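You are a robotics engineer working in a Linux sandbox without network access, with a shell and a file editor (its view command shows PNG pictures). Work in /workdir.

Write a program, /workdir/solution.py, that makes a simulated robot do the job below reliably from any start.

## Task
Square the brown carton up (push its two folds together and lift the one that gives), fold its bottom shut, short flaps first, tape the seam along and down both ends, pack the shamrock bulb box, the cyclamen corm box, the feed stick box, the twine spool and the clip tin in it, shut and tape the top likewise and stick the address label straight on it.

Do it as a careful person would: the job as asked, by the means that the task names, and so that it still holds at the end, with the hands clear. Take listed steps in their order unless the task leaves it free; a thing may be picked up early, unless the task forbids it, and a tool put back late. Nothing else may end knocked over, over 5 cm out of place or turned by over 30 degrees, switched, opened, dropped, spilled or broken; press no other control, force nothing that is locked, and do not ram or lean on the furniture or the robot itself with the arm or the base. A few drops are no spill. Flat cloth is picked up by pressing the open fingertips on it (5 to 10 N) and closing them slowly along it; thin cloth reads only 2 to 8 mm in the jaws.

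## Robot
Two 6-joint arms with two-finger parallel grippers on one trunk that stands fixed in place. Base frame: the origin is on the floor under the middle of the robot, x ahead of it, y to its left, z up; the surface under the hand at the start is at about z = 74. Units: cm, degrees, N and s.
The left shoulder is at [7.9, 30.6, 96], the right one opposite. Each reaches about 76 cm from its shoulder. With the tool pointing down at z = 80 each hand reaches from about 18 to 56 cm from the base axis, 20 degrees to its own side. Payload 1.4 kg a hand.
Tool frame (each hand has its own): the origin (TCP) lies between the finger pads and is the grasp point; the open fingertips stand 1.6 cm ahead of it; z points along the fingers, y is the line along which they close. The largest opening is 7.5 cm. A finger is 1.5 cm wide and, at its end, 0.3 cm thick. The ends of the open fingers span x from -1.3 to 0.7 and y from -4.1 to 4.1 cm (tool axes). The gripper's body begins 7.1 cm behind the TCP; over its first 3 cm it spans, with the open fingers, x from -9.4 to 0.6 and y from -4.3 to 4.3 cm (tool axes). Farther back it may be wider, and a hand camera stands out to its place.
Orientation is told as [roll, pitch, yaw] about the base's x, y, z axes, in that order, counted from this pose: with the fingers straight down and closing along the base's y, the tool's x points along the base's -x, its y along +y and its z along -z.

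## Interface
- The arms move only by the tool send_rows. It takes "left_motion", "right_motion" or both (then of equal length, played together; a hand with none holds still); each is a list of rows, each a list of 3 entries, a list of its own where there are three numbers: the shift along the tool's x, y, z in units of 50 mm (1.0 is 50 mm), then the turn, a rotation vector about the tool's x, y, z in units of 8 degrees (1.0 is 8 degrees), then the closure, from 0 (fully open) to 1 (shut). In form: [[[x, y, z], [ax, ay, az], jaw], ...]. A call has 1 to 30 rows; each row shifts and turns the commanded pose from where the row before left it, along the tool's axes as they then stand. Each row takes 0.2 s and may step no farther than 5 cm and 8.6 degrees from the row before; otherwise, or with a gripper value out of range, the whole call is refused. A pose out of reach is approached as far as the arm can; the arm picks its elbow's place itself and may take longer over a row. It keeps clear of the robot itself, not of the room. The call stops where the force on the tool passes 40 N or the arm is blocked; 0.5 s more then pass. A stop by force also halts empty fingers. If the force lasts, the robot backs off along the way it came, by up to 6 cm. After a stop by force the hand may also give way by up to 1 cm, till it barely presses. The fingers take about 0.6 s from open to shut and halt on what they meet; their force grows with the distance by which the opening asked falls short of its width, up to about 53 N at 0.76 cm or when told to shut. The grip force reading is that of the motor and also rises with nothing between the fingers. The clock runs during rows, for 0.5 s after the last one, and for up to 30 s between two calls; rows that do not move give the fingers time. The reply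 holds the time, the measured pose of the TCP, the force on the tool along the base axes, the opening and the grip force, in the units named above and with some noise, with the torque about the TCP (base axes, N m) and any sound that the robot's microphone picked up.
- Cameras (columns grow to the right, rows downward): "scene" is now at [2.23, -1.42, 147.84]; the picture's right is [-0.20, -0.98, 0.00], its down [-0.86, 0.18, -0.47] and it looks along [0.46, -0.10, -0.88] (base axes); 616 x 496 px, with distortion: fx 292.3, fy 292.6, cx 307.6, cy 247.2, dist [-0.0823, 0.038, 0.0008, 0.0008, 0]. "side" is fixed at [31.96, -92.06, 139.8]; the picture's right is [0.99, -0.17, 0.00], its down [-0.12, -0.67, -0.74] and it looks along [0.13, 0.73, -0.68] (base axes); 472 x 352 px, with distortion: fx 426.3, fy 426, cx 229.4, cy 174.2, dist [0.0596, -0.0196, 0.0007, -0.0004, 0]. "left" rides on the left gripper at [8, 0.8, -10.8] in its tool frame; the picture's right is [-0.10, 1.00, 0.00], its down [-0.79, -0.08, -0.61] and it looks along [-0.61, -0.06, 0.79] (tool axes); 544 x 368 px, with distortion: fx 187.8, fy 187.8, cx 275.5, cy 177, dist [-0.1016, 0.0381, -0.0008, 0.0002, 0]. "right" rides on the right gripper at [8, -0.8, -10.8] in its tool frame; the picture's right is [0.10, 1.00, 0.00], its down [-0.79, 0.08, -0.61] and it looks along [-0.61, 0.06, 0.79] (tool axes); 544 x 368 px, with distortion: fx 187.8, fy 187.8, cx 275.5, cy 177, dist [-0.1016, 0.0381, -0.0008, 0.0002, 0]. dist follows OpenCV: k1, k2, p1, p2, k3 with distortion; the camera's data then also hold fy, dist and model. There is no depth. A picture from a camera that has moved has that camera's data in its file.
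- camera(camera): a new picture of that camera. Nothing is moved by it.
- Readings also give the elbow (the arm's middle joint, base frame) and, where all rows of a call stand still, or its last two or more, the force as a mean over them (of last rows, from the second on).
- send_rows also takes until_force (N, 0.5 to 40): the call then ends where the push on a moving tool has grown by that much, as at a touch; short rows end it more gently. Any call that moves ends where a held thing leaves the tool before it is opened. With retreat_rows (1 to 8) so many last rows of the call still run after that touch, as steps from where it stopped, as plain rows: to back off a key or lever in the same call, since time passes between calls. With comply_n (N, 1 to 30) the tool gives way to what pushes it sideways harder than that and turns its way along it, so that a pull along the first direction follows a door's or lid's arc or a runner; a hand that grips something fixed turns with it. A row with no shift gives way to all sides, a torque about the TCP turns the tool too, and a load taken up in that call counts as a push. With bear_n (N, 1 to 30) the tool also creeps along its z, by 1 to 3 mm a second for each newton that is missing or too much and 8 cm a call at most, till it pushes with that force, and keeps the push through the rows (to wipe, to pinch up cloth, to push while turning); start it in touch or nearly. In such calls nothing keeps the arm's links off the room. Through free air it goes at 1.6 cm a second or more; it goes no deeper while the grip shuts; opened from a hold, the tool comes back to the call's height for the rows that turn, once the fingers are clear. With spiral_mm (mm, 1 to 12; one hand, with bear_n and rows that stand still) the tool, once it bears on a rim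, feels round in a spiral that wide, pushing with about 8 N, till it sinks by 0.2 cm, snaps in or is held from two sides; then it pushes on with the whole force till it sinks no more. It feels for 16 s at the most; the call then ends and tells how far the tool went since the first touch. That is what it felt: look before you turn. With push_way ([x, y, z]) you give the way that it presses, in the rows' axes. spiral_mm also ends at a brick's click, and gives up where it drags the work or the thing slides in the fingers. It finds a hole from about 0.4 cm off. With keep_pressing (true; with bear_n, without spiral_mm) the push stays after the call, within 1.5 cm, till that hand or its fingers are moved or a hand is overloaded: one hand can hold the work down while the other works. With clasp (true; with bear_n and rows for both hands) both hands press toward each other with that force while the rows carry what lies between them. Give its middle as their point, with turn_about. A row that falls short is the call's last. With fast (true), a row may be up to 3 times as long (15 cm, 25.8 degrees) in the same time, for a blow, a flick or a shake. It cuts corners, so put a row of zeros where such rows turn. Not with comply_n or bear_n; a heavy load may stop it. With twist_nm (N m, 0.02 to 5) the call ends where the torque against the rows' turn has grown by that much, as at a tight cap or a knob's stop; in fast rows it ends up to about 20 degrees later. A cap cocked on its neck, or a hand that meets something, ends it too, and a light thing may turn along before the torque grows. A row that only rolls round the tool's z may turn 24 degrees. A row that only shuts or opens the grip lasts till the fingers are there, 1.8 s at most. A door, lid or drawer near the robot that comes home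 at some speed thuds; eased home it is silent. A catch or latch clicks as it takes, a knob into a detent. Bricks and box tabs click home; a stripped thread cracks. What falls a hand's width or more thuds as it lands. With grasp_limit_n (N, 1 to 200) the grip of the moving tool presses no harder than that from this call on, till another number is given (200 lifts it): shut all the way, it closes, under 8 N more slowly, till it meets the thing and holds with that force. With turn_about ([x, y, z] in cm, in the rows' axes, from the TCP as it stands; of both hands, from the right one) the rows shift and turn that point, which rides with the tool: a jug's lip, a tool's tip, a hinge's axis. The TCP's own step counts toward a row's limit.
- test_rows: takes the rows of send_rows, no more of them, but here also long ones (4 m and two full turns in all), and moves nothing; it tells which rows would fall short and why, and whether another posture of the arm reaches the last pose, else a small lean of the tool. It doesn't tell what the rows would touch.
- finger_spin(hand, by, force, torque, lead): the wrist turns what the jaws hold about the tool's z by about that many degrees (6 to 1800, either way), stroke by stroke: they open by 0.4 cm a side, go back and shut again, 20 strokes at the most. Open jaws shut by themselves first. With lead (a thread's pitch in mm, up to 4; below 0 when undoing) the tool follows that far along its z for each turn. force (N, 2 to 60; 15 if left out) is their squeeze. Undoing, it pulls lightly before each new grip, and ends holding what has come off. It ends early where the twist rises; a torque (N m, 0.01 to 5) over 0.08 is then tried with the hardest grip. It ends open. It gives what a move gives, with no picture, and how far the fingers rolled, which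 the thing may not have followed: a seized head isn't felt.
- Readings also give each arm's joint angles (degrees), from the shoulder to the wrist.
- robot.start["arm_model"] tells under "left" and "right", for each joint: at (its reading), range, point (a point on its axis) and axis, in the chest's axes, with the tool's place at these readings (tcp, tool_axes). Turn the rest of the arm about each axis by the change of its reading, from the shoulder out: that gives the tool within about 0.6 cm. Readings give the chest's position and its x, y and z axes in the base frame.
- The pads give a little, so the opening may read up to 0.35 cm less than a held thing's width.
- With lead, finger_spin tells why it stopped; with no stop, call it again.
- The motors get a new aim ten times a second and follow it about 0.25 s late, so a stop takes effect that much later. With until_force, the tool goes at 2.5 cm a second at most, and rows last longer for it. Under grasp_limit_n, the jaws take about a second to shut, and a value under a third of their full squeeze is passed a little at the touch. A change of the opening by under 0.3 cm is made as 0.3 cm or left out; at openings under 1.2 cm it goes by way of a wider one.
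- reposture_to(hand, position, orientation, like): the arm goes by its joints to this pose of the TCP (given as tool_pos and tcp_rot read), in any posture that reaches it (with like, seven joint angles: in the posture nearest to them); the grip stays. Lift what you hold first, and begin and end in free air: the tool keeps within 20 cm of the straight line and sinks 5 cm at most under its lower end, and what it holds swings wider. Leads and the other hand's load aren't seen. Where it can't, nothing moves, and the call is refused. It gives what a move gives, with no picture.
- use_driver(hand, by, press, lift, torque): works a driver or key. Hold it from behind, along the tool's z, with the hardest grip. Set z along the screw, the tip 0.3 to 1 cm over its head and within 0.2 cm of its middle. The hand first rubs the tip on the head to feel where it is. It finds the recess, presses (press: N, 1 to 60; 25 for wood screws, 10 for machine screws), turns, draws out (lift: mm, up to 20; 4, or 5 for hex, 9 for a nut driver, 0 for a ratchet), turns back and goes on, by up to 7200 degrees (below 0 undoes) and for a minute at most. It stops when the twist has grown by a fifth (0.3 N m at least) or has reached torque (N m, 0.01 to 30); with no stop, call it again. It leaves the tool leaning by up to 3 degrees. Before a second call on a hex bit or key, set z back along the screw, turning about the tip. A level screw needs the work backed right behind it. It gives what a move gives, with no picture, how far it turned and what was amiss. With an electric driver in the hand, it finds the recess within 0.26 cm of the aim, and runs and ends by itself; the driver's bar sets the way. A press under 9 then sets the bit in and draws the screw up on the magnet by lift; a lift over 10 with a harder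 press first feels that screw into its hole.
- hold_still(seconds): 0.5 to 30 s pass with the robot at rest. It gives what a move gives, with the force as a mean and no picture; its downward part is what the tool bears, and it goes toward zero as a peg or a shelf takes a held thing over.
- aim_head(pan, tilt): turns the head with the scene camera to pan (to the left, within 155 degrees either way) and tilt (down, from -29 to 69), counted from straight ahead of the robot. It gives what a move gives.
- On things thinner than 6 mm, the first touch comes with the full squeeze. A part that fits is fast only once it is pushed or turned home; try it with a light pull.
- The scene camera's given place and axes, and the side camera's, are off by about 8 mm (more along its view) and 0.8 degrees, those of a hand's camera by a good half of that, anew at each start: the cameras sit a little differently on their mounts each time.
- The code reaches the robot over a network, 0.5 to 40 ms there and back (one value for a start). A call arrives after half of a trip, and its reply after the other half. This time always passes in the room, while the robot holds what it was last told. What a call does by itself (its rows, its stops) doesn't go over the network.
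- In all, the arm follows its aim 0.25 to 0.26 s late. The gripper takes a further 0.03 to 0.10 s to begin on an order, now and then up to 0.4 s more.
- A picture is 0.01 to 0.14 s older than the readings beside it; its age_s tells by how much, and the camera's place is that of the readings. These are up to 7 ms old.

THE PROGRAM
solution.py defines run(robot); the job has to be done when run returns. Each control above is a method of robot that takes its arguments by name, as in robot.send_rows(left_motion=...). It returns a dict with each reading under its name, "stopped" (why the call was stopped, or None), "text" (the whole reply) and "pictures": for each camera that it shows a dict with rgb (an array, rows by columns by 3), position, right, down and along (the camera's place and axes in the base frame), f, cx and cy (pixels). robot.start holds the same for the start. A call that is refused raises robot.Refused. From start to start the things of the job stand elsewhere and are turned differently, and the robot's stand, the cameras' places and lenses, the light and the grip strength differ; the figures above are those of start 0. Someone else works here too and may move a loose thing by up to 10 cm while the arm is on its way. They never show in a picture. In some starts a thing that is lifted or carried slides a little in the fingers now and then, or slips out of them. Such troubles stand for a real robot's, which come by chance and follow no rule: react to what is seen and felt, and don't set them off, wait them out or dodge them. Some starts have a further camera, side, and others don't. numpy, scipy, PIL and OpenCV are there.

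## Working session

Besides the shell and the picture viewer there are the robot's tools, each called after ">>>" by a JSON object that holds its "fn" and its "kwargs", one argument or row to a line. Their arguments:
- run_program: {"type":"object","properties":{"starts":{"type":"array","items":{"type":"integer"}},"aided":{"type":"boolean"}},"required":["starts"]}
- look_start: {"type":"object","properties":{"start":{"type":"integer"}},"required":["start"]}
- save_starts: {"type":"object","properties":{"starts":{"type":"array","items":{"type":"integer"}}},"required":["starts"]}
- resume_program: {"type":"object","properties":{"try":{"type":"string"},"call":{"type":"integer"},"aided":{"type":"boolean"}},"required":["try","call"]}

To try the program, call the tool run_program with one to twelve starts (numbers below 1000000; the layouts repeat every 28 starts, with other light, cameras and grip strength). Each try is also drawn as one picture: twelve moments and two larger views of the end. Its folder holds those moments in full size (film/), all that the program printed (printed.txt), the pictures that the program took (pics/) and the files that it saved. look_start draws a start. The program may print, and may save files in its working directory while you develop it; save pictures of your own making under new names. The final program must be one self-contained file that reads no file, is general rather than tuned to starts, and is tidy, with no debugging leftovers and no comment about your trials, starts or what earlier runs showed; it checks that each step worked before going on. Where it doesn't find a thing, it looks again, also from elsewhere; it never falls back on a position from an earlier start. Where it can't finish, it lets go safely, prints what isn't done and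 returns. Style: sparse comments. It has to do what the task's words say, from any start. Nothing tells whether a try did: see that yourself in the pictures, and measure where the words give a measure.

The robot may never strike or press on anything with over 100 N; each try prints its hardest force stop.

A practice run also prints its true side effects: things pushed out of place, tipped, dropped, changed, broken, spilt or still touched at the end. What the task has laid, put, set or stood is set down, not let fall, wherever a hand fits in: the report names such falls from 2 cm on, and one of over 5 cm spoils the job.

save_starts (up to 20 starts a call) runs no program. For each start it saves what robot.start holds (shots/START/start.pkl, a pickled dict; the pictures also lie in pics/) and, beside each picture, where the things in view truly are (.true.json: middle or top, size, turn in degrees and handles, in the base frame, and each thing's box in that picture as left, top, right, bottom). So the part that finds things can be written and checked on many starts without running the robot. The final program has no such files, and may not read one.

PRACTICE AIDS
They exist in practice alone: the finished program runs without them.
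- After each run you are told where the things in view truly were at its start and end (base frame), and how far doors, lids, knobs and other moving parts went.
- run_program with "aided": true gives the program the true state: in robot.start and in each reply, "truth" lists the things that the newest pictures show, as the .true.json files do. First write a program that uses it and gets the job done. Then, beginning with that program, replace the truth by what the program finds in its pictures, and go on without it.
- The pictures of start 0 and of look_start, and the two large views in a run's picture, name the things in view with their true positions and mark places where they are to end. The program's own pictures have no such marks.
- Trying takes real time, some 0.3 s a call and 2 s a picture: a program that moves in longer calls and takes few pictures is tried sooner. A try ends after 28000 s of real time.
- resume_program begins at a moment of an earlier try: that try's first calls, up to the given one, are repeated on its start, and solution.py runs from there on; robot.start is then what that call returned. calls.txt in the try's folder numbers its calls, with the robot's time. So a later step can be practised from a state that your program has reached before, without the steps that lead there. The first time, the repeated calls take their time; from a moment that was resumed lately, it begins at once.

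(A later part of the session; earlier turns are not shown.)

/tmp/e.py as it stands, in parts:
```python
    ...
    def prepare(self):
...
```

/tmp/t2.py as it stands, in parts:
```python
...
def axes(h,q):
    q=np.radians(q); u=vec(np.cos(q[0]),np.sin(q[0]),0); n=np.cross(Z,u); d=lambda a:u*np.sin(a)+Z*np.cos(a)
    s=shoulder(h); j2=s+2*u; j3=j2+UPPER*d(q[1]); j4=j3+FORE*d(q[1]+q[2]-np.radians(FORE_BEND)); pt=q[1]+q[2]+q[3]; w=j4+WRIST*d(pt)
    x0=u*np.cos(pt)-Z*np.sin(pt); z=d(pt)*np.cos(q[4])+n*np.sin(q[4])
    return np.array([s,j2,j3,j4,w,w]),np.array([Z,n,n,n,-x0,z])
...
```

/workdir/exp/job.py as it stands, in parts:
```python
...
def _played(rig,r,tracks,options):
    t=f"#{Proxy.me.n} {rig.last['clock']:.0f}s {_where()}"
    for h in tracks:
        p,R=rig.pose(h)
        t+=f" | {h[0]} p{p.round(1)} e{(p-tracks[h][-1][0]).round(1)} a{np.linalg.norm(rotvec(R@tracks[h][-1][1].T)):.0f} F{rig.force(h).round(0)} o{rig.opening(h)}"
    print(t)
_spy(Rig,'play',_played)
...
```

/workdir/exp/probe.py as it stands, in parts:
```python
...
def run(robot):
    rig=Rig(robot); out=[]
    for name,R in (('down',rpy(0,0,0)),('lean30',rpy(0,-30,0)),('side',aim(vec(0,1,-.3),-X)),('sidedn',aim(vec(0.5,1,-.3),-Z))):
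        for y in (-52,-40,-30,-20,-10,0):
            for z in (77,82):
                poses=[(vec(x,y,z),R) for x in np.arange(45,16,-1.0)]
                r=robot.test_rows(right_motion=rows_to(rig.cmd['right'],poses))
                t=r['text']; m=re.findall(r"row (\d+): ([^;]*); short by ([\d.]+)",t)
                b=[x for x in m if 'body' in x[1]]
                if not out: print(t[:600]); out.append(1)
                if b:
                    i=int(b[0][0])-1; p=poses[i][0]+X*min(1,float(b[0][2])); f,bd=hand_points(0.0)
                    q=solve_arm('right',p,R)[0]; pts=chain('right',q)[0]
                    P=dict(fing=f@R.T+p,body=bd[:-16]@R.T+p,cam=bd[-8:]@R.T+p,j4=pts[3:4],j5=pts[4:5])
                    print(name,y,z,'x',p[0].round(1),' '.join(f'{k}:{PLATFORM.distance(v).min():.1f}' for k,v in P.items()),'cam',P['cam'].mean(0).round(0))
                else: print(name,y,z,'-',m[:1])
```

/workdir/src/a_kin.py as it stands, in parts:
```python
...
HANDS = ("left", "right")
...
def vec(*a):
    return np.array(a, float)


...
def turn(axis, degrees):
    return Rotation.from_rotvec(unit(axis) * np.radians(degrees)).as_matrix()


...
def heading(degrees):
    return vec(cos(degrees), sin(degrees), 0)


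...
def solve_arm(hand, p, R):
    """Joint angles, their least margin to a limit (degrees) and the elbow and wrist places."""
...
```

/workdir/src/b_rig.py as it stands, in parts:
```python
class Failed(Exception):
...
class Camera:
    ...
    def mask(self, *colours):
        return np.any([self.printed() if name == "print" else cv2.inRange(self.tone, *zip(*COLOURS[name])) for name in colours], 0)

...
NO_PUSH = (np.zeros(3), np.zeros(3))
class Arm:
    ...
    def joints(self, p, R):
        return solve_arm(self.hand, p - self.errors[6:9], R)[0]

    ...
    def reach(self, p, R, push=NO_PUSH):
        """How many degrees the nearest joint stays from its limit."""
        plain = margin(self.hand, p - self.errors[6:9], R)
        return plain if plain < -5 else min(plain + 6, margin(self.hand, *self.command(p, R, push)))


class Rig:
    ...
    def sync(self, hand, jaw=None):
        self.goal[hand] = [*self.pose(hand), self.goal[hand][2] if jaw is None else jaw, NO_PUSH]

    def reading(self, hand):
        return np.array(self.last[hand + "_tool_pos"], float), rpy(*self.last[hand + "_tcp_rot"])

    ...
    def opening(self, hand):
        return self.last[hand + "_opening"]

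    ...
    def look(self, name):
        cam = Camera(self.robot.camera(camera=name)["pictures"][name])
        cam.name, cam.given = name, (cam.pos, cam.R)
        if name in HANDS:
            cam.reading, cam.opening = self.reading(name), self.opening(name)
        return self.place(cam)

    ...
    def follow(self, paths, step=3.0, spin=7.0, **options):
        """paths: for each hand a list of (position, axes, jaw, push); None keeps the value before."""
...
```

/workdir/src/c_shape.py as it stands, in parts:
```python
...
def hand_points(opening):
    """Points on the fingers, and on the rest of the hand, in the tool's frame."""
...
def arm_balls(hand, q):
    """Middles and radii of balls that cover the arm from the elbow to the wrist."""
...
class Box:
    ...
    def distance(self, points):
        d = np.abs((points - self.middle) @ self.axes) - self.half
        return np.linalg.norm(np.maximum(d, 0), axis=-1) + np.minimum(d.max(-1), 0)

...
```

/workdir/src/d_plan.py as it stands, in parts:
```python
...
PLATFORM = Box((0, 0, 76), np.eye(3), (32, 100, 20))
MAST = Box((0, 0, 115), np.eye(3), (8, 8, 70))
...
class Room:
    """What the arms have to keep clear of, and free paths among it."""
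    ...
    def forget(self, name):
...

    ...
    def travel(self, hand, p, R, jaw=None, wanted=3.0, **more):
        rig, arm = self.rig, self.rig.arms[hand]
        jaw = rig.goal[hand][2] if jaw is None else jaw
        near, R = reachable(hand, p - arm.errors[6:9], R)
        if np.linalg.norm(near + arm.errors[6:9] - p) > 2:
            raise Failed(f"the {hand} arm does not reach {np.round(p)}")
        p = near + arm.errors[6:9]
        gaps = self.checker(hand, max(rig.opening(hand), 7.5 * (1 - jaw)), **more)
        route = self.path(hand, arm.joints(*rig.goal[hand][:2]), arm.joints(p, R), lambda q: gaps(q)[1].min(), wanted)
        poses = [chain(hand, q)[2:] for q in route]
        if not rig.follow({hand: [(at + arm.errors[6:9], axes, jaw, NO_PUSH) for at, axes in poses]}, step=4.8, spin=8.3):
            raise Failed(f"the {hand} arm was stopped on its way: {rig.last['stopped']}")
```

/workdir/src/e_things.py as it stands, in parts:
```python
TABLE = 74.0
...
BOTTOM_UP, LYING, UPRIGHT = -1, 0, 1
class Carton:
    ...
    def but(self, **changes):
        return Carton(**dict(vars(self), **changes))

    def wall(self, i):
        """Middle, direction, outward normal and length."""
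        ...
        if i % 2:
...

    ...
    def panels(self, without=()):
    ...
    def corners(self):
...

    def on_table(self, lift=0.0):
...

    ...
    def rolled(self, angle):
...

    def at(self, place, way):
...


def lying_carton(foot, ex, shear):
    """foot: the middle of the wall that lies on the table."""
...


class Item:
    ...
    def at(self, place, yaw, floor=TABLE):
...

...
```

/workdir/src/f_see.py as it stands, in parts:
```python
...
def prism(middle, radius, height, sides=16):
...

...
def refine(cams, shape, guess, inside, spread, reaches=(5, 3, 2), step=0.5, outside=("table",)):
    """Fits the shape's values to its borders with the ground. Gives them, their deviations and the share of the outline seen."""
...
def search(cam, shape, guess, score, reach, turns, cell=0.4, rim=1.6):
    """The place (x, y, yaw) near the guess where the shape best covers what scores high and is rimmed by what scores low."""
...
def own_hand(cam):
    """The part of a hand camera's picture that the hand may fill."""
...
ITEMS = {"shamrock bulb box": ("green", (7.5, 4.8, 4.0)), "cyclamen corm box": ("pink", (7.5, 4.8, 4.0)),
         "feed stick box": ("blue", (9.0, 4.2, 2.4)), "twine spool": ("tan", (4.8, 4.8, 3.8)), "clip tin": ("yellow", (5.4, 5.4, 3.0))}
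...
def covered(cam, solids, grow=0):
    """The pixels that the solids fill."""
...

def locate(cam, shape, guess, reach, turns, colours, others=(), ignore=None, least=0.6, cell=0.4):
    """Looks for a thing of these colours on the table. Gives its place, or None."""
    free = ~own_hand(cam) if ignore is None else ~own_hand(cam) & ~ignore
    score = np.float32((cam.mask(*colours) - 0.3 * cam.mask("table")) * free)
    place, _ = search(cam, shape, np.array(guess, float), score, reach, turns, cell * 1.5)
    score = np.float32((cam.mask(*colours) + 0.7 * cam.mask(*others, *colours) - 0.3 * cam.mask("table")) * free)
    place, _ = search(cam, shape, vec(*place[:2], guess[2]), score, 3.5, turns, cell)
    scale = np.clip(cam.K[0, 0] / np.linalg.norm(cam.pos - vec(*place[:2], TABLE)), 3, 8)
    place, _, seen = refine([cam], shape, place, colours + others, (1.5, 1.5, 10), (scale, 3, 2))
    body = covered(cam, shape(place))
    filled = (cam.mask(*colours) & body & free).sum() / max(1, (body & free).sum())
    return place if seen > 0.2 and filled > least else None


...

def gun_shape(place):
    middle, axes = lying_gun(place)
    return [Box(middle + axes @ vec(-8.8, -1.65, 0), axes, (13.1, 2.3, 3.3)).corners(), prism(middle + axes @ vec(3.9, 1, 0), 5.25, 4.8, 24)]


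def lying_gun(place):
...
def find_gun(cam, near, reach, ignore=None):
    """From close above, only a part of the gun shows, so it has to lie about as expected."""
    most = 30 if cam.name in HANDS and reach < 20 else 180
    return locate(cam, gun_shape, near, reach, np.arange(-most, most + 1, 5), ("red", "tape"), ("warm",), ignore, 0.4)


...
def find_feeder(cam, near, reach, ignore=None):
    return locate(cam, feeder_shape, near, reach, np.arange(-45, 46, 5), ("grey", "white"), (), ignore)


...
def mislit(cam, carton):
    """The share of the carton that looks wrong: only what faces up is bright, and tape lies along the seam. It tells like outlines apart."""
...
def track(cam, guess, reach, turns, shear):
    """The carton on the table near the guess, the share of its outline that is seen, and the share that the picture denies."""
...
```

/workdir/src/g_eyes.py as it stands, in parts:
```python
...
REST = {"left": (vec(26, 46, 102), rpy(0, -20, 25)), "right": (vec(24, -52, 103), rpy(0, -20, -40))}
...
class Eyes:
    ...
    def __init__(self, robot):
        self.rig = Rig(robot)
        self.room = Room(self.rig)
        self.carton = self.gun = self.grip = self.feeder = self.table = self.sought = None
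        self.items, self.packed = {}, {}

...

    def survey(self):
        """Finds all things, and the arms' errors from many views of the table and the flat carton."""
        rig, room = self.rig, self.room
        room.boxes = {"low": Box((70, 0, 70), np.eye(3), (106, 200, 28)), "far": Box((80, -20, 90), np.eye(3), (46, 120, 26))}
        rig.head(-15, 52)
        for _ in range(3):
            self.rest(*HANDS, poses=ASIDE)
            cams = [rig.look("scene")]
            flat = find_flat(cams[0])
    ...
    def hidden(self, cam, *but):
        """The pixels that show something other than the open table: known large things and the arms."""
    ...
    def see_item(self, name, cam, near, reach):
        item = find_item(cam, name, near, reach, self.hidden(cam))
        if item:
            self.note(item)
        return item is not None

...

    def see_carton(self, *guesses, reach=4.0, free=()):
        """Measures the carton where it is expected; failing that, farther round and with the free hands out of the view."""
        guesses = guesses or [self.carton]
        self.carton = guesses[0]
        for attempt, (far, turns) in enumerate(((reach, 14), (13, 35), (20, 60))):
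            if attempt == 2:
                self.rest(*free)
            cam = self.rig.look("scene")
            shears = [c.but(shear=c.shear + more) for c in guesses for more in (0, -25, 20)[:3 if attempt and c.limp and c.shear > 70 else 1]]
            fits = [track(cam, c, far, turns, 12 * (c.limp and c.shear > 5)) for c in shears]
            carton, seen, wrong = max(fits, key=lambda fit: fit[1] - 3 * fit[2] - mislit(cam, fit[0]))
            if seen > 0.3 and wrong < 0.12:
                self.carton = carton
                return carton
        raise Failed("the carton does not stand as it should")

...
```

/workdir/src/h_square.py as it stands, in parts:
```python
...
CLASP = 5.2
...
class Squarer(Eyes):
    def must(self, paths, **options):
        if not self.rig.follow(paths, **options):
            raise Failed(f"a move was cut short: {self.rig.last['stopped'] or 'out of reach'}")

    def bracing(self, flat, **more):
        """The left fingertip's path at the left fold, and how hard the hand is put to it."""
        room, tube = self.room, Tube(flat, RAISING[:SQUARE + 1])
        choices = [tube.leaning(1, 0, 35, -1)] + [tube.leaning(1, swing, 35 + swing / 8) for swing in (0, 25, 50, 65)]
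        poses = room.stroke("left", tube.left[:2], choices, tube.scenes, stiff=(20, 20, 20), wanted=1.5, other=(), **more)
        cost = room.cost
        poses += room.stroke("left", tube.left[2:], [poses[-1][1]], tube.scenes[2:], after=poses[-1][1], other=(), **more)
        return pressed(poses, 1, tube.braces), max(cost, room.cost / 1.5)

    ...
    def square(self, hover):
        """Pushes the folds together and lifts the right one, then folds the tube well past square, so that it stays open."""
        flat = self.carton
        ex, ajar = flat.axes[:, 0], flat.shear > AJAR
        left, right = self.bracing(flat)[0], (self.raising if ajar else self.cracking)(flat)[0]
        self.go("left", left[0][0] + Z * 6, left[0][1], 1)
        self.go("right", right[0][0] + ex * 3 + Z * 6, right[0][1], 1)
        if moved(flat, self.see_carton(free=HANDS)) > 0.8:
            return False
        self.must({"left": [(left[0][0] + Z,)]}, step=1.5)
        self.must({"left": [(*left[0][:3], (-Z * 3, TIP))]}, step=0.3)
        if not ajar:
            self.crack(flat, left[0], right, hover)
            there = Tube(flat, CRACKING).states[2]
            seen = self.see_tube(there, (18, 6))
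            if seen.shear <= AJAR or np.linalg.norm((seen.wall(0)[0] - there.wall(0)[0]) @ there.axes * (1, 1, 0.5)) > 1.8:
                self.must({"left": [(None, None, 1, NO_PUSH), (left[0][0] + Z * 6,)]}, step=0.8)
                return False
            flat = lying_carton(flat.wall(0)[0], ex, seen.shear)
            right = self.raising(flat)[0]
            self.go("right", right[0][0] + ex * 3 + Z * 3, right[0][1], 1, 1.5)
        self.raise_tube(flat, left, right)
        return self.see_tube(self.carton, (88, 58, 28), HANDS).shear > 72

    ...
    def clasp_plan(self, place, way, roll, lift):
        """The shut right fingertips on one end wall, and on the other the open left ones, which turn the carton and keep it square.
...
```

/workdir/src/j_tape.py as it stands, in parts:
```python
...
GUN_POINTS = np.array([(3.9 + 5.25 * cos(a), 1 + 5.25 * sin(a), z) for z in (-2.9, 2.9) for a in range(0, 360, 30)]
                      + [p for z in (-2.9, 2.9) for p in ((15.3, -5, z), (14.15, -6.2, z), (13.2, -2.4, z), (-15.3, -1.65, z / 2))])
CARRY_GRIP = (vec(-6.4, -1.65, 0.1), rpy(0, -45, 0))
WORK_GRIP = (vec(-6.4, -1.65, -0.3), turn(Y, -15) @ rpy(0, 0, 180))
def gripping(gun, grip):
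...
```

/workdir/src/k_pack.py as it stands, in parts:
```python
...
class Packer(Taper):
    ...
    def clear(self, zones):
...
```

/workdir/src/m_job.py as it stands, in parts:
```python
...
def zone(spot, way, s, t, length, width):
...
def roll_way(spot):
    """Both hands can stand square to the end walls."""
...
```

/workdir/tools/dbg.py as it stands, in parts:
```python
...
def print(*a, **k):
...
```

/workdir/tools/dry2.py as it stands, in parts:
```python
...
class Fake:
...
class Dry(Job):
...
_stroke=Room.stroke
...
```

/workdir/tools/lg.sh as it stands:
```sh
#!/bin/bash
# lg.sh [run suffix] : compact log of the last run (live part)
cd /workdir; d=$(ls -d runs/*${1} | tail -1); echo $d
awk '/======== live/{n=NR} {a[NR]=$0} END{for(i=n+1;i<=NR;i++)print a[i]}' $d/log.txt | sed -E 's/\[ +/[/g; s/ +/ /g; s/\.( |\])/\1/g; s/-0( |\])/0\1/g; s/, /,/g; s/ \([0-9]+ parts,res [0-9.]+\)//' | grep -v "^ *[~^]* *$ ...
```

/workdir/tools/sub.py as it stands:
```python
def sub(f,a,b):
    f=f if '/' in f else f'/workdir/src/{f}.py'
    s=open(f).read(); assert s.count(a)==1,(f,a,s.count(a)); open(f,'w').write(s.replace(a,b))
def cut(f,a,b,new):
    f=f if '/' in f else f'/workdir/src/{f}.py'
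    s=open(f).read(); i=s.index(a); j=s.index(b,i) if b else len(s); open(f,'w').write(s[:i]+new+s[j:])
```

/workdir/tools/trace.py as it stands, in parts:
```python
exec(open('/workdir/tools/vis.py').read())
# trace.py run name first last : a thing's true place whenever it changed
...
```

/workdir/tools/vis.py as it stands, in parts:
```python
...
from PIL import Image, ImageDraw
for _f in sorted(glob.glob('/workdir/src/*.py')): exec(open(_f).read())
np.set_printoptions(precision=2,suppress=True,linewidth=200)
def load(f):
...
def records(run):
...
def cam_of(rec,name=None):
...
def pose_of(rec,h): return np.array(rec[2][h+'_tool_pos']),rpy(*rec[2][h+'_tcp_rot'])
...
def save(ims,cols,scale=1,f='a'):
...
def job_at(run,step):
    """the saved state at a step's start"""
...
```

```bash
cd /workdir; cat > /tmp/sq.py <<'E'
import sys
src=open('/workdir/tools/dry2.py').read().split("upto=int(")[0]
exec(src)
COST=[]
def stroke(s,hand,*a,**k):
    r=_stroke(s,hand,*a,**k); COST.append(s.cost); return r
Room.stroke=stroke
for N in eval(sys.argv[1]):
    fake=Fake(pickle.load(open(f'/workdir/shots/{N}/start.pkl','rb'))); J=Dry(fake); FL={}; NOTE=[]; STEP=0
    J.prepare(); J.room.forget('item'); J.room.forget('gun')
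    print(N,J.feeder.round(),J.roll_spot,J.pack_spot,J.parking.round())
    for y in (J.roll_spot[1],-26,-31,-36,-41):
        if y>J.roll_spot[1]: continue
        spot=vec(J.roll_spot[0],y); way=roll_way(spot); base=lying_carton(vec(0,0,0),heading(way),90).at(spot,way); t=f'   y{y:.0f}'
        c=base
        for k,stance in enumerate((BOTTOM_UP,UPRIGHT,UPRIGHT)):
            if k==1: fl=np.zeros((2,4)); fl[0]=90; c=c.but(flaps=fl).on_table()
            J.carton=c; roll=max((90,-90),key=lambda a:c.rolled(a).axes[:,2]@(Z*stance+X*.5)); COST.clear()
            to=spot if k<2 else vec(J.pack_spot[0]+2,y)
            states,poses=J.clasp_plan(to,way,roll,2); c=states[-1]
            g=min(J.room.boxes[b].distance(np.vstack(hand_points(CLASP))@R.T+p).min() for b in ('feeder','feeder label') for p,R in poses['left'])
            t+=f' | L{COST[0]:.0f} R{COST[1]:.0f} gap {g:.1f}'
        print(t,flush=True)
E
export OMP_NUM_THREADS=1 OPENBLAS_NUM_THREADS=1; python3 /tmp/sq.py "[2,11,20]" > /tmp/a0 & python3 /tmp/sq.py "[7,13,24]" > /tmp/a1; wait; cat /tmp/a0 /tmp/a1
```

```text
2 [ 68.  -2. -23.] [ 52. -24.] [ 43. -17.] [  49.  -67. -106.]
   y-24 | L0 R0 gap 2.3 | L0 R0 gap 2.3 | L2 R0 gap 3.9
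   y-26 | L1 R0 gap 1.4 | L0 R0 gap 2.3 | L2 R0 gap 2.3
   y-31 | L120 R0 gap -0.7 | L22 R0 gap 2.3 | L14 R0 gap 0.0
   y-36 | L399 R0 gap -0.1 | L275 R0 gap 2.1 | L64 R0 gap 1.7
   y-41 | L949 R0 gap 4.2 | L730 R0 gap 4.4 | L318 R0 gap 6.5
11 [53.  8.  6.] [ 47. -17.] [ 41. -23.] [  49.  -67. -106.]
   y-17 | L6 R0 gap 0.8 | L6 R0 gap 0.8 | L17 R0 gap -0.1
   y-26 | L17 R0 gap -0.8 | L4 R0 gap 1.1 | L10 R0 gap 1.6
   y-31 | L0 R0 gap 2.3 | L0 R0 gap 2.3 | L2 R0 gap 1.5
   y-36 | L149 R0 gap 2.6 | L43 R0 gap 5.8 | L12 R0 gap 3.7
   y-41 | L506 R0 gap 6.8 | L363 R0 gap 10.1 | L154 R0 gap 8.1
20 [55. -7. -4.] [ 44. -28.] [ 41. -28.] [  44.  -71. -112.]
   y-28 | L5 R0 gap 1.1 | L4 R0 gap 1.1 | L16 R0 gap -0.0
   y-31 | L5 R0 gap 1.1 | L4 R0 gap 1.2 | L17 R0 gap -0.1
   y-36 | L86 R0 gap -1.0 | L35 R0 gap -1.5 | L26 R0 gap -1.1
   y-41 | L324 R0 gap -0.8 | L210 R0 gap -0.9 | L99 R0 gap -0.8
7 [64.  4.  0.] [ 52. -18.] [ 43. -17.] [  52.  -61. -100.]
   y-18 | L2 R0 gap 1.5 | L0 R0 gap 2.3 | L5 R0 gap 2.0
   y-26 | L28 R0 gap -1.1 | L1 R0 gap 1.6 | L10 R0 gap 0.8
   y-31 | L117 R0 gap -0.6 | L22 R0 gap 1.5 | L10 R0 gap 2.3
   y-36 | L399 R0 gap 2.6 | L275 R0 gap 4.0 | L64 R0 gap 3.5
   y-41 | L949 R0 gap 7.2 | L730 R0 gap 8.4 | L318 R0 gap 8.3
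13 [59. -6.  0.] [ 47. -27.] [ 41. -25.] [  46.  -71. -112.]
   y-27 | L6 R0 gap 0.5 | L0 R0 gap 2.0 | L15 R0 gap -0.0
   y-31 | L14 R0 gap -0.1 | L10 R0 gap 0.1 | L15 R0 gap -0.0
   y-36 | L164 R0 gap -2.6 | L46 R0 gap -1.1 | L13 R0 gap 0.8
   y-41 | L507 R0 gap 0.5 | L364 R0 gap -0.5 | L154 R0 gap 0.6
24 [ 53.   3. -22.] [ 44. -21.] [ 41. -28.] [  46.  -71. -112.]
   y-21 | L5 R0 gap 0.9 | L2 R0 gap 1.1 | L16 R0 gap -0.0
   y-26 | L5 R0 gap 1.1 | L4 R0 gap 1.2 | L10 R0 gap 0.8
   y-31 | L11 R0 gap -0.3 | L4 R0 gap 1.1 | L14 R0 gap -0.5
   y-36 | L64 R0 gap 2.1 | L5 R0 gap 2.6 | L5 R0 gap 1.4
   y-41 | L321 R0 gap 2.9 | L208 R0 gap 6.1 | L98 R0 gap 3.7
```

```bash
cd /workdir; for s in 6 22 13; do W=210 tools/lg.sh 103_start$s | grep -v "^ carton" | grep -B7 "^Traceback" | cut -c1-210; done; python3 - <<'E'
exec(open('/workdir/tools/vis.py').read())
rs=records('103_start13')
for r in rs[-3:]:
    if r[0]!='camera': print(r[2]['text'][:300].replace('\n',' '), r[2]['right_joint angles'])
E
```

```text
#427 1018s leave_flap<hold_shut | l p[37.5 -14.4 85.8] e[-0.1 0 -0.2] a6 F[-1 -1 1] o1.26
 >> #428 left hand out of reach,approached as far as the arm can: row 1 (row 1: the arm would meet the robot's body; short by 1.1 cm and 0.0 degrees)
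 >> #429 left hand out of reach,approached as far as the arm can: row 1 (row 1: the arm would meet the robot's body; short by 2.1 cm and 0.0 degrees)
 >> #430 left hand out of reach,approached as far as the arm can: row 1 (row 1: the arm would meet the robot's body; short by 2.9 cm and 0.0 degrees)
#430 1021s play<play | l p[37.5 -14.4 85.7] e[4.6 -3.7 -0.7] a0 F[0 1 1] o1.26
#430 1021s play<leave_flap | l p[37.5 -14.4 85.7] e[4.6 -3.7 -0.7] a0 F[0 1 1] o1.26
#430 1021s leave_flap<hold_shut | l p[37.5 -14.4 85.7] e[4.6 -3.7 -0.7] a0 F[0 1 1] o1.26
Traceback (most recent call last):
#456 1125s leave_flap<hold_shut | l p[37 -14.6 86.3] e[-0.2 0.4 0.4] a8 F[0 0 1] o1.26
 >> #457 left hand out of reach,approached as far as the arm can: row 1 (row 1: the arm would meet the robot's body; short by 1.0 cm and 0.0 degrees)
 >> #458 left hand out of reach,approached as far as the arm can: row 1 (row 1: the arm would meet the robot's body; short by 1.9 cm and 0.0 degrees)
 >> #459 left hand out of reach,approached as far as the arm can: row 1 (row 1: the arm would meet the robot's body; short by 2.7 cm and 0.0 degrees)
#459 1127s play<play | l p[37 -14.6 86.3] e[4.6 -3.2 -0.1] a0 F[-1 1 2] o1.26
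#459 1127s play<leave_flap | l p[37 -14.6 86.3] e[4.6 -3.2 -0.1] a0 F[-1 1 2] o1.26
#459 1127s leave_flap<hold_shut | l p[37 -14.6 86.3] e[4.6 -3.2 -0.1] a0 F[-1 1 2] o1.26
Traceback (most recent call last):
#449 SEE hold_shut<tape_seam carton [39.6 -18.7 79.3] way -42.9 shear 90 fits 0.43/0.00
#450 1118s go<take_gun | r p[51.6 -64.4 85.8] e[1.3 -0.5 -0.7] a4 F[-7 4 -3] o5.67
#451 SEE gun by right: [49.7 -71.3 -113.7] TRUE [48.1,-69.9,76.9] y-114.0 t0
#452 1120s take_gun<tape_seam | r p[50.8 -64.6 76.4] e[0.1 0.2 -0.2] a0 F[2 -2 1] o5.67
#453 1120s take_gun<tape_seam | r p[50.5 -64.6 76.4] e[-0.2 0.1 -0.2] a1 F[5 -2 0] o2.18
 >> #454 stopped in row 5 (right hand): the arm was blocked; the commanded pose is now the measured one stopped in row 5 (right hand): the arm was blocked; the commanded pose is now the measured one
#454 1123s take_gun<tape_seam | r p[49.2 -63 77 ] e[-1.5 1.8 -4.6] a6 F[5 -3 -2] o2.18
Traceback (most recent call last):
clock: 1119.6 left_tool_pos: [34.84, -9.97, 85.81] left_tcp_rot: [3.1, -28.1, -43.1] left_ft_force: [-2.1, 3.7, 16.4] left_torque: [-0.08, -0.06, 0.22] left_opening: 7.48 left_gripper_force: 0.0 left_joint angles: [56.3, 38.0, 0.0, 83.4, 31.7, 99.2, 11.8] left_elbow: [16.1, 14.79, 116.8] right_tool_ [-29.7, 76.3, 0.0, 33.8, 61.5, 105.6, -98.6]
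clock: 1120.5 left_tool_pos: [34.84, -9.97, 85.81] left_tcp_rot: [3.1, -28.1, -43.1] left_ft_force: [-2.8, 2.6, 15.8] left_mean force: [-2.36, 1.99, 14.92] left_torque: [-0.05, -0.02, 0.14] left_opening: 7.48 left_gripper_force: 0.1 left_joint angles: [56.3, 38.0, 0.0, 83.4, 31.7, 99.2, 11.8] left_e [-29.9, 75.6, 0.0, 35.1, 61.2, 105.6, -98.8]
clock: 1122.6 left_tool_pos: [35.24, -10.41, 87.08] left_tcp_rot: [3.0, -30.3, -42.6] left_ft_force: [-0.8, 0.7, 2.8] left_torque: [0.01, 0.02, 0.03] left_opening: 7.5 left_gripper_force: 0.0 left_joint angles: [56.3, 36.8, 0.0, 83.2, 31.2, 99.9, 12.1] left_elbow: [15.91, 15.2, 117.1] right_tool_pos [-29.8, 74.2, 0.0, 35.9, 66.5, 103.2, -99.3]
```

```bash
cd /workdir; python3 - <<'E'
exec(open('/workdir/tools/vis.py').read())
rs=records('103_start9')
for r in rs[-2:]:
    if r[0]!='camera': print(r[2]['stopped'], r[2]['left_ft_force'],r[2]['left_tool_pos'],r[2]['right_tool_pos'],r[2]['right_opening'], r[2]['text'][-260:].replace('\n',' '))
rs=records('103_start13')
for i in (453,454):
    r=rs[i]; print([ (t['name'],t.get('centre'),t.get('yaw'),t.get('tilt')) for t in r[2].get('truth',[]) if 'gun' in t['name']]); print(np.round([np.r_[a,b] for a,b,c in r[1]['right_motion']],2))
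save([cam_of(rs[451]).rgb],1)
E
ls runs/103_start13/film | tail -4
```

```text
stopped in row 7 (right hand): the held thing left the tool; the commanded pose is now the measured one [0.0, 0.3, 2.8] [37.68, -11.13, 96.79] [53.11, -59.56, 91.84] 0.0 tool's z of: [190.0, -50.0] chest position: [-0.0, 0.0, 96.01] chest axes: [[1.0, 0.0, 0.0], [0.0, 1.0, 0.0], [0.0, 0.0, 1.0]] head pan, tilt: [-14.9, 52.0] stopped in row 7 (right hand): the held thing left the tool; the commanded pose is now the measured one
[('red tape gun', [48.1, -70.0, 76.9], -113.0, 0)]
[[0. 0. 0. 0. 0. 0.]]
[('red tape gun', [47.4, -68.8, 77.3], -113.0, 5)]
[[ 0.41 -0.24 -0.62  0.3   0.53  0.13]
 [ 0.07 -0.02 -0.19  0.    0.    0.  ]
 [ 0.07 -0.02 -0.19  0.    0.    0.  ]
 [ 0.07 -0.02 -0.19  0.04  0.   -0.01]
 [ 0.07 -0.02 -0.19  0.04  0.   -0.01]]
08_978s.png
09_1016s.png
10_1071s.png
11_1123s.png
```

```bash
cd /workdir; python3 - <<'E'
from PIL import Image
a=Image.open('runs/103_start13/film/11_1123s.png'); b=Image.open('v/a.png'); print(a.size)
a=a.resize((a.width*400//a.height,400)); c=Image.new('RGB',(a.width+b.width,400)); c.paste(a,(0,0)); c.paste(b,(a.width,0)); c.save('v/a.png')
E
```

```text
(640, 400)
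```

View /workdir/v/a.png

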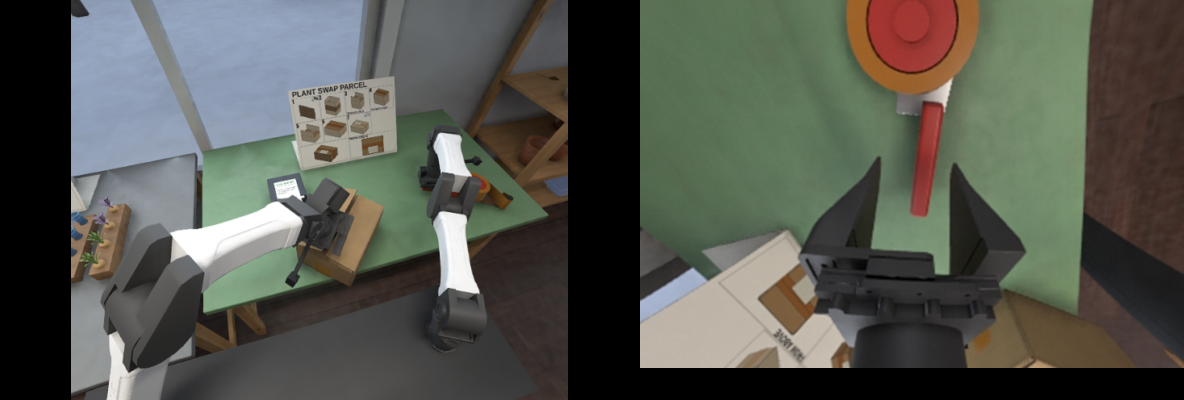

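```bash
cd /workdir; for s in 13 6 22 2; do W=150 tools/lg.sh 103_start$s | grep "take_gun<" | grep -v "go<" | awk 'NR%3==0' | cut -c1-120; done; cat > /tmp/t.py <<'E'
exec(open('/workdir/tools/vis.py').read())
for run in ('103_start13','103_start22','103_start2'):
    J,rs=job_at(run,1); print(run,J.parking,J.table,J.roll_spot); arm=J.rig.arms['right']; table=J.room.boxes['table']; zones=J.zones+[J.room.boxes['poster']]; o=[]
    for x, y, yaw in product(range(33, 52, 2), range(-68, -40, 2), range(-130, -85, 6)):
        place = vec(*(vec(x, y, 0) - turn(Z, yaw) @ WORK_GRIP[0])[:2], yaw)
        middle, axes = gun = lying_gun(place)
        clear = min(zone.distance(GUN_POINTS @ axes.T + middle).min() for zone in zones)
        inside = -max(table.distance(vec(*(middle + axes @ vec(*foot, 0))[:2], TABLE - 4)) for foot in ((3.9, 4), (3.9, -2), (8, 0)))
        if clear>4 and inside>1:
            poses = [gripping(gun, grip) for grip in (CARRY_GRIP, WORK_GRIP)]
            spare = min(arm.reach(p + Z * up, R) for p, R in poses for up in (0, 7))
            o.append((arm.joints(*poses[1])[2],spare,clear,inside,x,y,yaw))
    o=np.array(o)
    for lo in (30,45,55,65,75):
        k=o[o[:,0]>lo]
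        if len(k): print(lo,k[np.argmax(np.minimum(k[:,1],16)+np.minimum(k[:,2],14)+2*np.minimum(k[:,3],3))].round())
E
python3 /tmp/t.py
```

```text
#173 427s take_gun<fetch_gun | r p[44 -72.7 81.3] e[0 0.2 -0.7] a1 F[3 -6 -6] o2.18
#215 516s take_gun<tape_seam | r p[49.6 -63.7 80.9] e[-0.1 0.1 -0.7] a0 F[-2 1 -5] o2.18
#454 1123s take_gun<tape_seam | r p[49.2 -63 77 ] e[-1.5 1.8 -4.6] a6 F[5 -3 -2] o2.18
#168 404s take_gun<fetch_gun | r p[45.7 -67.5 81.3] e[-0.2 0.2 -0.7] a0 F[0 0 -5] o2.17
#210 494s take_gun<tape_seam | r p[48.6 -60.1 80.8] e[-0.4 0.2 -0.8] a1 F[-1 1 -5] o2.17
#157 386s take_gun<fetch_gun | r p[38.9 -67.5 81.4] e[-0.2 0 -0.6] a0 F[2 -3 -5] o2.18
#199 480s take_gun<tape_seam | r p[42.6 -67.6 80.8] e[-0.2 0.3 -0.8] a1 F[3 -2 -4] o2.18
#159 388s take_gun<fetch_gun | r p[54.5 -69.4 81.4] e[0.2 -0.2 -0.6] a1 F[-1 0 -5] o2.19
#201 478s take_gun<tape_seam | r p[49.1 -59.5 81.1] e[0 0.1 -0.5] a1 F[7 -3 -6] o2.19
103_start13 [  48.13  -70.55 -112.  ] [28.97 24.91] [ 45.97 -27.  ]
30 [  75.   19.   21.    3.   39.  -68. -124.]
45 [  75.   19.   21.    3.   39.  -68. -124.]
55 [  75.   19.   21.    3.   39.  -68. -124.]
65 [  75.   19.   21.    3.   39.  -68. -124.]
75 [  80.   21.   19.    3.   39.  -66. -124.]
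103_start22 [  41.45  -74.43 -118.  ] [24.58 30.36] [ 44. -22.]
30 [  79.   18.   17.    4.   35.  -68. -124.]
45 [  79.   18.   17.    4.   35.  -68. -124.]
55 [  79.   18.   17.    4.   35.  -68. -124.]
65 [  79.   18.   17.    4.   35.  -68. -124.]
75 [  79.   18.   17.    4.   35.  -68. -124.]
103_start2 [  49.51  -66.59 -100.  ] [34.73 29.84] [ 51.73 -24.  ]
30 [  83.   16.   18.    3.   41.  -62. -106.]
45 [  83.   16.   18.    3.   41.  -62. -106.]
55 [  83.   16.   18.    3.   41.  -62. -106.]
65 [  83.   16.   18.    3.   41.  -62. -106.]
75 [  83.   16.   18.    3.   41.  -62. -106.]
```

```bash
cd /workdir; sed -n 60,143p src/a_kin.py; python3 - <<'E'
exec(open('/workdir/tools/vis.py').read())
rs=records('103_start6')
for i in (427,428,430):
    r=rs[i][2]; p,R=pose_of(rs[i],'left'); q,sp=solve_arm('left',p,R)[:2]; b,rad=arm_balls('left',q)
    print(i,r['right_ft_force'],r['right_tool_pos'],q.round(),round(sp,1),(PLATFORM.distance(b)-rad).round(1)[5:],(MAST.distance(b)-rad).min().round(1),PLATFORM.distance(np.vstack(hand_points(1.2))@R.T+p).min().round(1),b[-4:].round().tolist())
E
```

```text
def cos(degrees):
    return np.cos(np.radians(degrees))


def heading(degrees):
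    return vec(cos(degrees), sin(degrees), 0)


def bearing(v):
    return np.degrees(np.arctan2(v[1], v[0]))


def wrap(a, period=360.0):
    return (a + period / 2) % period - period / 2


# Arm: base yaw, three parallel pitch joints, a side bend and a roll.
UPPER, FORE, FORE_BEND, WRIST, HAND, HAND_SIDE = 26.4, 25.22, 13.76, 7.4, 16.65, 4.42
LIMITS = np.array([[-148, 173], [-88, 118], [2, 175], [-88, 88], [-88, 88], [-118, 118]], float)


def shoulder(hand):
    return vec(6, 30 if hand == "left" else -30, 96)


def solve_arm(hand, p, R):
    """Joint angles, their least margin to a limit (degrees) and the elbow and wrist places."""
    w = p - R @ vec(HAND_SIDE, 0, HAND) - shoulder(hand)
    q1 = np.arctan2(w[1], w[0])
    u, n = vec(np.cos(q1), np.sin(q1), 0), vec(-np.sin(q1), np.cos(q1), 0)
    z = R[:, 2]
    pitch = np.arctan2(z @ u, z[2]) % (2 * np.pi)
    q5 = np.arcsin(np.clip(z @ n, -1, 1))
    x0 = u * np.cos(pitch) - Z * np.sin(pitch)
    q6 = np.arctan2(R[:, 0] @ cross(z, x0), R[:, 0] @ x0)
    r, h = w @ u - WRIST * np.sin(pitch) - 2.0, w[2] - WRIST * np.cos(pitch)
    d = np.hypot(r, h)
    c = (d * d - UPPER**2 - FORE**2) / (2 * UPPER * FORE)
    bend = np.arccos(np.clip(c, -1, 1))
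    q2 = np.arctan2(r, h) - np.arctan2(FORE * np.sin(bend), UPPER + FORE * np.cos(bend))
    q = np.degrees([q1, q2, bend, 0, q5, q6])
    q[2] += FORE_BEND
    q[3] = wrap(np.degrees(pitch) - q[1] - q[2])
    low, high = q - LIMITS[:, 0], LIMITS[:, 1] - q
    low[0] = high[0] = 140 - abs(q[0])
    low[2] = np.degrees(bend) - 10 if c < 1 else -10 - 100 * (c - 1)
    elbow = shoulder(hand) + u * (2 + UPPER * np.sin(q2)) + Z * UPPER * np.cos(q2)
    return q, min(low.min(), high.min()), elbow, shoulder(hand) + u * (r + 2) + Z * h


def margin(hand, p, R):
    return solve_arm(hand, np.asarray(p, float), R)[1]


def chain(hand, q):
    """Points on the joint axes, the axes, and the tool's pose."""
    q = np.radians(q)
    u, n = vec(np.cos(q[0]), np.sin(q[0]), 0), vec(-np.sin(q[0]), np.cos(q[0]), 0)
    pitch = q[1] + q[2] + q[3]
    upper, fore, wrist = (u * np.sin(a) + Z * np.cos(a) for a in (q[1], q[1] + q[2] - np.radians(FORE_BEND), pitch))
    points = shoulder(hand) + np.cumsum([0 * u, 2 * u, UPPER * upper, FORE * fore, WRIST * wrist, 0 * u], 0)
    x0 = u * np.cos(pitch) - Z * np.sin(pitch)
    z = wrist * np.cos(q[4]) + n * np.sin(q[4])
    y0 = n * np.cos(q[4]) - wrist * np.sin(q[4])
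    x, y = x0 * np.cos(q[5]) + y0 * np.sin(q[5]), y0 * np.cos(q[5]) - x0 * np.sin(q[5])
    return points, np.array([Z, n, n, n, -x0, z]), points[4] + HAND_SIDE * x + HAND * z, np.column_stack([x, y, z])


def joint_torques(hand, q, point, force):
    points, axes, _, _ = chain(hand, q)
    return (np.cross(point - points, force) * axes).sum(1) / 100


def reachable(hand, p, R, point=np.zeros(3)):
    """The pose itself or, beyond the joints' range, the nearest one that keeps the tool's point in place."""
    q, spare = solve_arm(hand, p, R)[:2]
    if spare >= 5:
        return p, R
    low, high = LIMITS[:, 0] + vec(15, 5.5, 27.5, 5.5, 5.5, 5.5), LIMITS[:, 1] - 5.5

    def miss(q):
        at, axes = chain(hand, q)[2:]
        return np.r_[8 * (at + axes @ point - p - R @ point), rotvec(R.T @ axes)]
    return chain(hand, least_squares(miss, np.clip(q, low + 0.1, high - 0.1), bounds=(low, high), xtol=1e-4).x)[2:]
427 [-1.1, -1.4, 5.2] [48.21, -27.79, 88.0] [-66.  51. 119. -74.  25.  64.] 13.8 [19.4 16.4 12.8  9.   5.1  1.1  3.8  6.8] 6.9 3.6 [[19.0, 1.0, 94.0], [19.0, -0.0, 90.0], [22.0, -7.0, 89.0], [22.0, -7.0, 94.0]]
428 [-1.6, -0.3, 5.0] [48.2, -27.79, 87.99] [-66.  51. 119. -74.  25.  64.] 13.8 [19.4 16.4 12.8  9.   5.   1.1  3.8  6.7] 6.9 3.6 [[19.0, 1.0, 94.0], [19.0, -0.0, 90.0], [22.0, -7.0, 89.0], [22.0, -7.0, 94.0]]
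430 [-0.4, 0.0, 5.4] [48.2, -27.79, 87.98] [-66.  51. 119. -74.  25.  64.] 13.8 [19.4 16.4 12.8  9.   5.   1.1  3.8  6.7] 6.9 3.6 [[19.0, 1.0, 94.0], [19.0, -0.0, 90.0], [22.0, -7.0, 89.0], [22.0, -7.0, 94.0]]
```

```bash
cd /workdir; cat > /tmp/e.py <<'E'
exec(open('/workdir/tools/sub.py').read())
import re,glob
# rig: a stop resets both arms
sub('b_rig','''                for h in tracks:
                    self.cmd[h] = self.reading(h)
                    self.sync(h, rows[h][i:i + chunk][-1][2])
''','''                self.cmd.update({h: self.reading(h) for h in (HANDS if self.last["stopped"] else tracks)})
                for h in tracks:
                    self.sync(h, rows[h][i:i + chunk][-1][2])
''')
# seeing: tumbled items
cut('f_see','def locate','def gun_shape','''def locate(cam, shapes, guess, reach, turns, colours, others=(), ignore=None, least=0.6, cell=0.4):
    """Looks for a thing of these colours on the table. Gives its place and the number of the shape that fits best, or None twice."""
    free = ~own_hand(cam) if ignore is None else ~own_hand(cam) & ~ignore
    rough = np.float32((cam.mask(*colours) - 0.3 * cam.mask("table")) * free)
    score = rough + np.float32(0.7 * cam.mask(*others, *colours) * free)
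    best = (0, None, None)
    for number, shape in enumerate(shapes):
        place, _ = search(cam, shape, np.array(guess, float), rough, reach, turns, cell * 1.5)
        place, fit = search(cam, shape, vec(*place[:2], guess[2]), score, 3.5, turns, cell)
        scale = np.clip(cam.K[0, 0] / np.linalg.norm(cam.pos - vec(*place[:2], TABLE)), 3, 8)
        place, _, seen = refine([cam], shape, place, colours + others, (1.5, 1.5, 10), (scale, 3, 2))
        body = covered(cam, shape(place))
        filled = (cam.mask(*colours) & body & free).sum() / max(1, (body & free).sum())
        if seen > 0.2 and filled > least and seen + fit - 0.05 * number > best[0]:
            best = (seen + fit - 0.05 * number, place, number)
    return best[1:]


def item_shape(size):
    length, width, height = size
    if length == width:
        solid = prism(0 * Z, length / 2, height)
    elif length == height:
        solid = prism(0 * Z, length / 2, width) @ turn(X, 90)
    else:
        solid = Box(0 * Z, np.eye(3), size).corners()
    return lambda place: [solid @ turn(Z, place[2]).T + vec(*place[:2], TABLE + height / 2)]


def find_item(cam, name, near, reach, ignore=None, tumbled=False):
    """One that has tumbled may lie on its side."""
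    colour, (a, b, c) = ITEMS[name]
    sizes = [(a, b, c), (a, c, b)][:1 + tumbled]
    turns = [0] if a == b and not tumbled else np.arange(-90, 90, 7.5)
    others, least = (("white", "print"), 0.12) if colour == "green" else (("white",), 0.3)
    place, face = locate(cam, map(item_shape, sizes), vec(*near[:2], 0), reach, turns, (colour,), others, ignore, least)
    return None if place is None else Item(name, vec(*place[:2], TABLE + sizes[face][2] / 2), place[2], sizes[face])


''')
sub('f_see','''    return locate(cam, gun_shape, near, reach, np.arange(-most, most + 1, 5), ("red", "tape"), ("warm",), ignore, 0.4)''',
'''    return locate(cam, [gun_shape], near, reach, np.arange(-most, most + 1, 5), ("red", "tape"), ("warm",), ignore, 0.4)[0]''')
sub('f_see','''locate(cam, feeder_shape, near, reach, np.arange(-45, 46, 5), ("grey", "white"), (), ignore)''','''locate(cam, [feeder_shape], near, reach, np.arange(-45, 46, 5), ("grey", "white"), (), ignore)[0]''')
# eyes
cut('g_eyes','        self.carton = self.gun = self.grip','    def survey','''        self.carton = self.gun = self.home = self.grip = self.feeder = self.table = self.sought = None
        self.items, self.packed, self.tumbled, self.loads = {}, {}, set(), {}

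    def take_up(self, hand, name, points, put_back):
        """Notes what the hand holds, its outline in the tool's frame, and how to be rid of it."""
        self.loads[hand], self.room.held[hand] = (name, self.rig.opening(hand), put_back), points

    def unload(self, hand):
        self.loads.pop(hand, None)
        self.rig.arms[hand].loads.clear()
        self.room.held[hand] = np.zeros((0, 3))

    def slipped(self, hand):
        stop = self.rig.last["stopped"] or ""
        return hand in self.loads and (self.rig.opening(hand) < self.loads[hand][1] - 1.5 or f"({hand} hand): the held thing left" in stop)

    def check(self, arrived):
        for hand in filter(self.slipped, HANDS):
            raise Failed(f"the {self.loads[hand][0]} has slipped from the {hand} hand")
        if not arrived:
            raise Failed(f"a move was cut short: {self.rig.last['stopped'] or 'out of reach'}")

    def must(self, paths, **options):
        self.check(self.rig.follow(paths, **options))

    def go(self, hand, p, R, jaw=None, wanted=2.5, **more):
        self.check(self.room.travel(hand, p, R, jaw, wanted, extra=self.carton.panels() if self.carton else (), **more))

    def rest(self, *hands, poses=REST):
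        for hand in hands:
            if np.linalg.norm(self.rig.goal[hand][0] - poses[hand][0]) > 2:
                self.go(hand, *poses[hand], wanted=3)

''')
sub('d_plan','''        if not rig.follow({hand: [(at + arm.errors[6:9], axes, jaw, NO_PUSH) for at, axes in poses]}, step=4.8, spin=8.3):
            raise Failed(f"the {hand} arm was stopped on its way: {rig.last['stopped']}")
''','''        return rig.follow({hand: [(at + arm.errors[6:9], axes, jaw, NO_PUSH) for at, axes in poses]}, step=4.8, spin=8.3)
''')
cut('h_square','    def must(','    def bracing','')
sub('g_eyes','item = find_item(cam, name, near, reach, self.hidden(cam))','item = find_item(cam, name, near, reach, self.hidden(cam), name in self.tumbled)')
cut('g_eyes','    def see_carton',None,'''    def see_carton(self, *guesses, reach=4.0):
        """Measures the carton where it is expected or, failing that, farther round."""
        guesses = guesses or [self.carton]
        self.carton = guesses[0]
        for attempt, (far, turns) in enumerate(((reach, 14), (13, 35), (20, 60))):
            cam = self.rig.look("scene")
            shears = [c.but(shear=c.shear + more) for c in guesses for more in (0, -25, 20)[:3 if attempt and c.limp and c.shear > 70 else 1]]
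            fits = [track(cam, c, far, turns, 12 * (c.limp and c.shear > 5)) for c in shears]
            carton, seen, wrong = max(fits, key=lambda fit: fit[1] - 3 * fit[2] - mislit(cam, fit[0]))
            if seen > 0.3 and wrong < 0.12:
                self.carton = carton
                return carton
        raise Failed("the carton does not stand as it should")

    def see_tube(self, near, angles):
        return self.see_carton(*(lying_carton(near.wall(0)[0], near.axes[:, 0], a) for a in angles), reach=6)
''')
for f in glob.glob('/workdir/src/*.py'):
    s=open(f).read(); t=re.sub(r',? ?free=(HANDS|\("right",\))','',s).replace('(88, 58, 28), HANDS)','(88, 58, 28))')
    if t!=s: open(f,'w').write(t)
E
python3 /tmp/e.py; grep -n "free=\|see_carton(" src/*.py | cut -c1-170; grep -n "room.held\|\.loads" src/*.py | cut -c1-150
```

```text
src/g_eyes.py:147:    def see_carton(self, *guesses, reach=4.0):
src/g_eyes.py:162:        return self.see_carton(*(lying_carton(near.wall(0)[0], near.axes[:, 0], a) for a in angles), reach=6)
src/h_square.py:115:        if moved(flat, self.see_carton()) < 2:
src/h_square.py:118:            self.see_carton(there, reach=8)
src/h_square.py:127:        if moved(flat, self.see_carton()) > 0.8:
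src/h_square.py:218:            if moved(self.carton, self.see_carton()) < 1:
src/h_square.py:234:        self.see_carton(*(c.but(shear=90.0).at(states[last].middle, bearing(states[last].axes[:, 0])) for c in ends))
src/i_fold.py:29:        self.see_carton(carton.folded({1: peak * 0.55, 3: peak * 0.55}))
src/i_fold.py:44:        if moved(self.carton, self.see_carton()) > 1:
src/i_fold.py:73:        self.see_carton(flat.folded({near: 33}))
src/i_fold.py:97:        if moved(carton, self.see_carton(carton.folded({far: 90}))) > 3:
src/i_fold.py:107:        self.see_carton(carton.folded({0: 90, 1: 90, 2: 90, 3: 90}))
src/k_pack.py:186:                self.see_carton()
src/l_label.py:74:        _, ey, top = self.see_carton().frame()
src/l_label.py:78:        ex, ey, top = self.see_carton().frame()
src/m_job.py:92:        self.see_carton()
src/b_rig.py:86:        self.loads = {}
src/b_rig.py:100:        for force, point in list(self.loads.values()) + [(-push[0], push[1])]:
src/g_eyes.py:25:        self.items, self.packed, self.tumbled, self.loads = {}, {}, set(), {}
src/g_eyes.py:29:        self.loads[hand], self.room.held[hand] = (name, self.rig.opening(hand), put_back), points
src/g_eyes.py:32:        self.loads.pop(hand, None)
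src/g_eyes.py:33:        self.rig.arms[hand].loads.clear()
src/g_eyes.py:34:        self.room.held[hand] = np.zeros((0, 3))
src/g_eyes.py:38:        return hand in self.loads and (self.rig.opening(hand) < self.loads[hand][1] - 1.5 or f"({hand} hand): the held thing left" in
src/g_eyes.py:42:            raise Failed(f"the {self.loads[hand][0]} has slipped from the {hand} hand")
src/j_tape.py:41:        room.held["right"] = (GUN_POINTS - grip[0]) @ grip[1]
src/j_tape.py:42:        rig.arms["right"].loads["gun"] = (-Z * GUN_WEIGHT, (vec(1, -0.5, 0) - grip[0]) @ grip[1])
src/j_tape.py:51:        del rig.arms["right"].loads["gun"]
src/j_tape.py:54:        self.grip, self.gun, room.held["right"] = None, place, np.zeros((0, 3))
src/k_pack.py:43:        room.held[hand] = (seen.box().corners() - p) @ R
src/k_pack.py:49:        self.room.held[hand] = np.zeros((0, 3))
src/l_label.py:28:        self.room.held["left"] = np.array([hold @ (n, w, s) for w in (-3.8, 3.8) for s in (2, 7, 11) for n in (-s / 3, 0)])
src/l_label.py:63:        room.held["left"] = np.zeros((0, 3))
```

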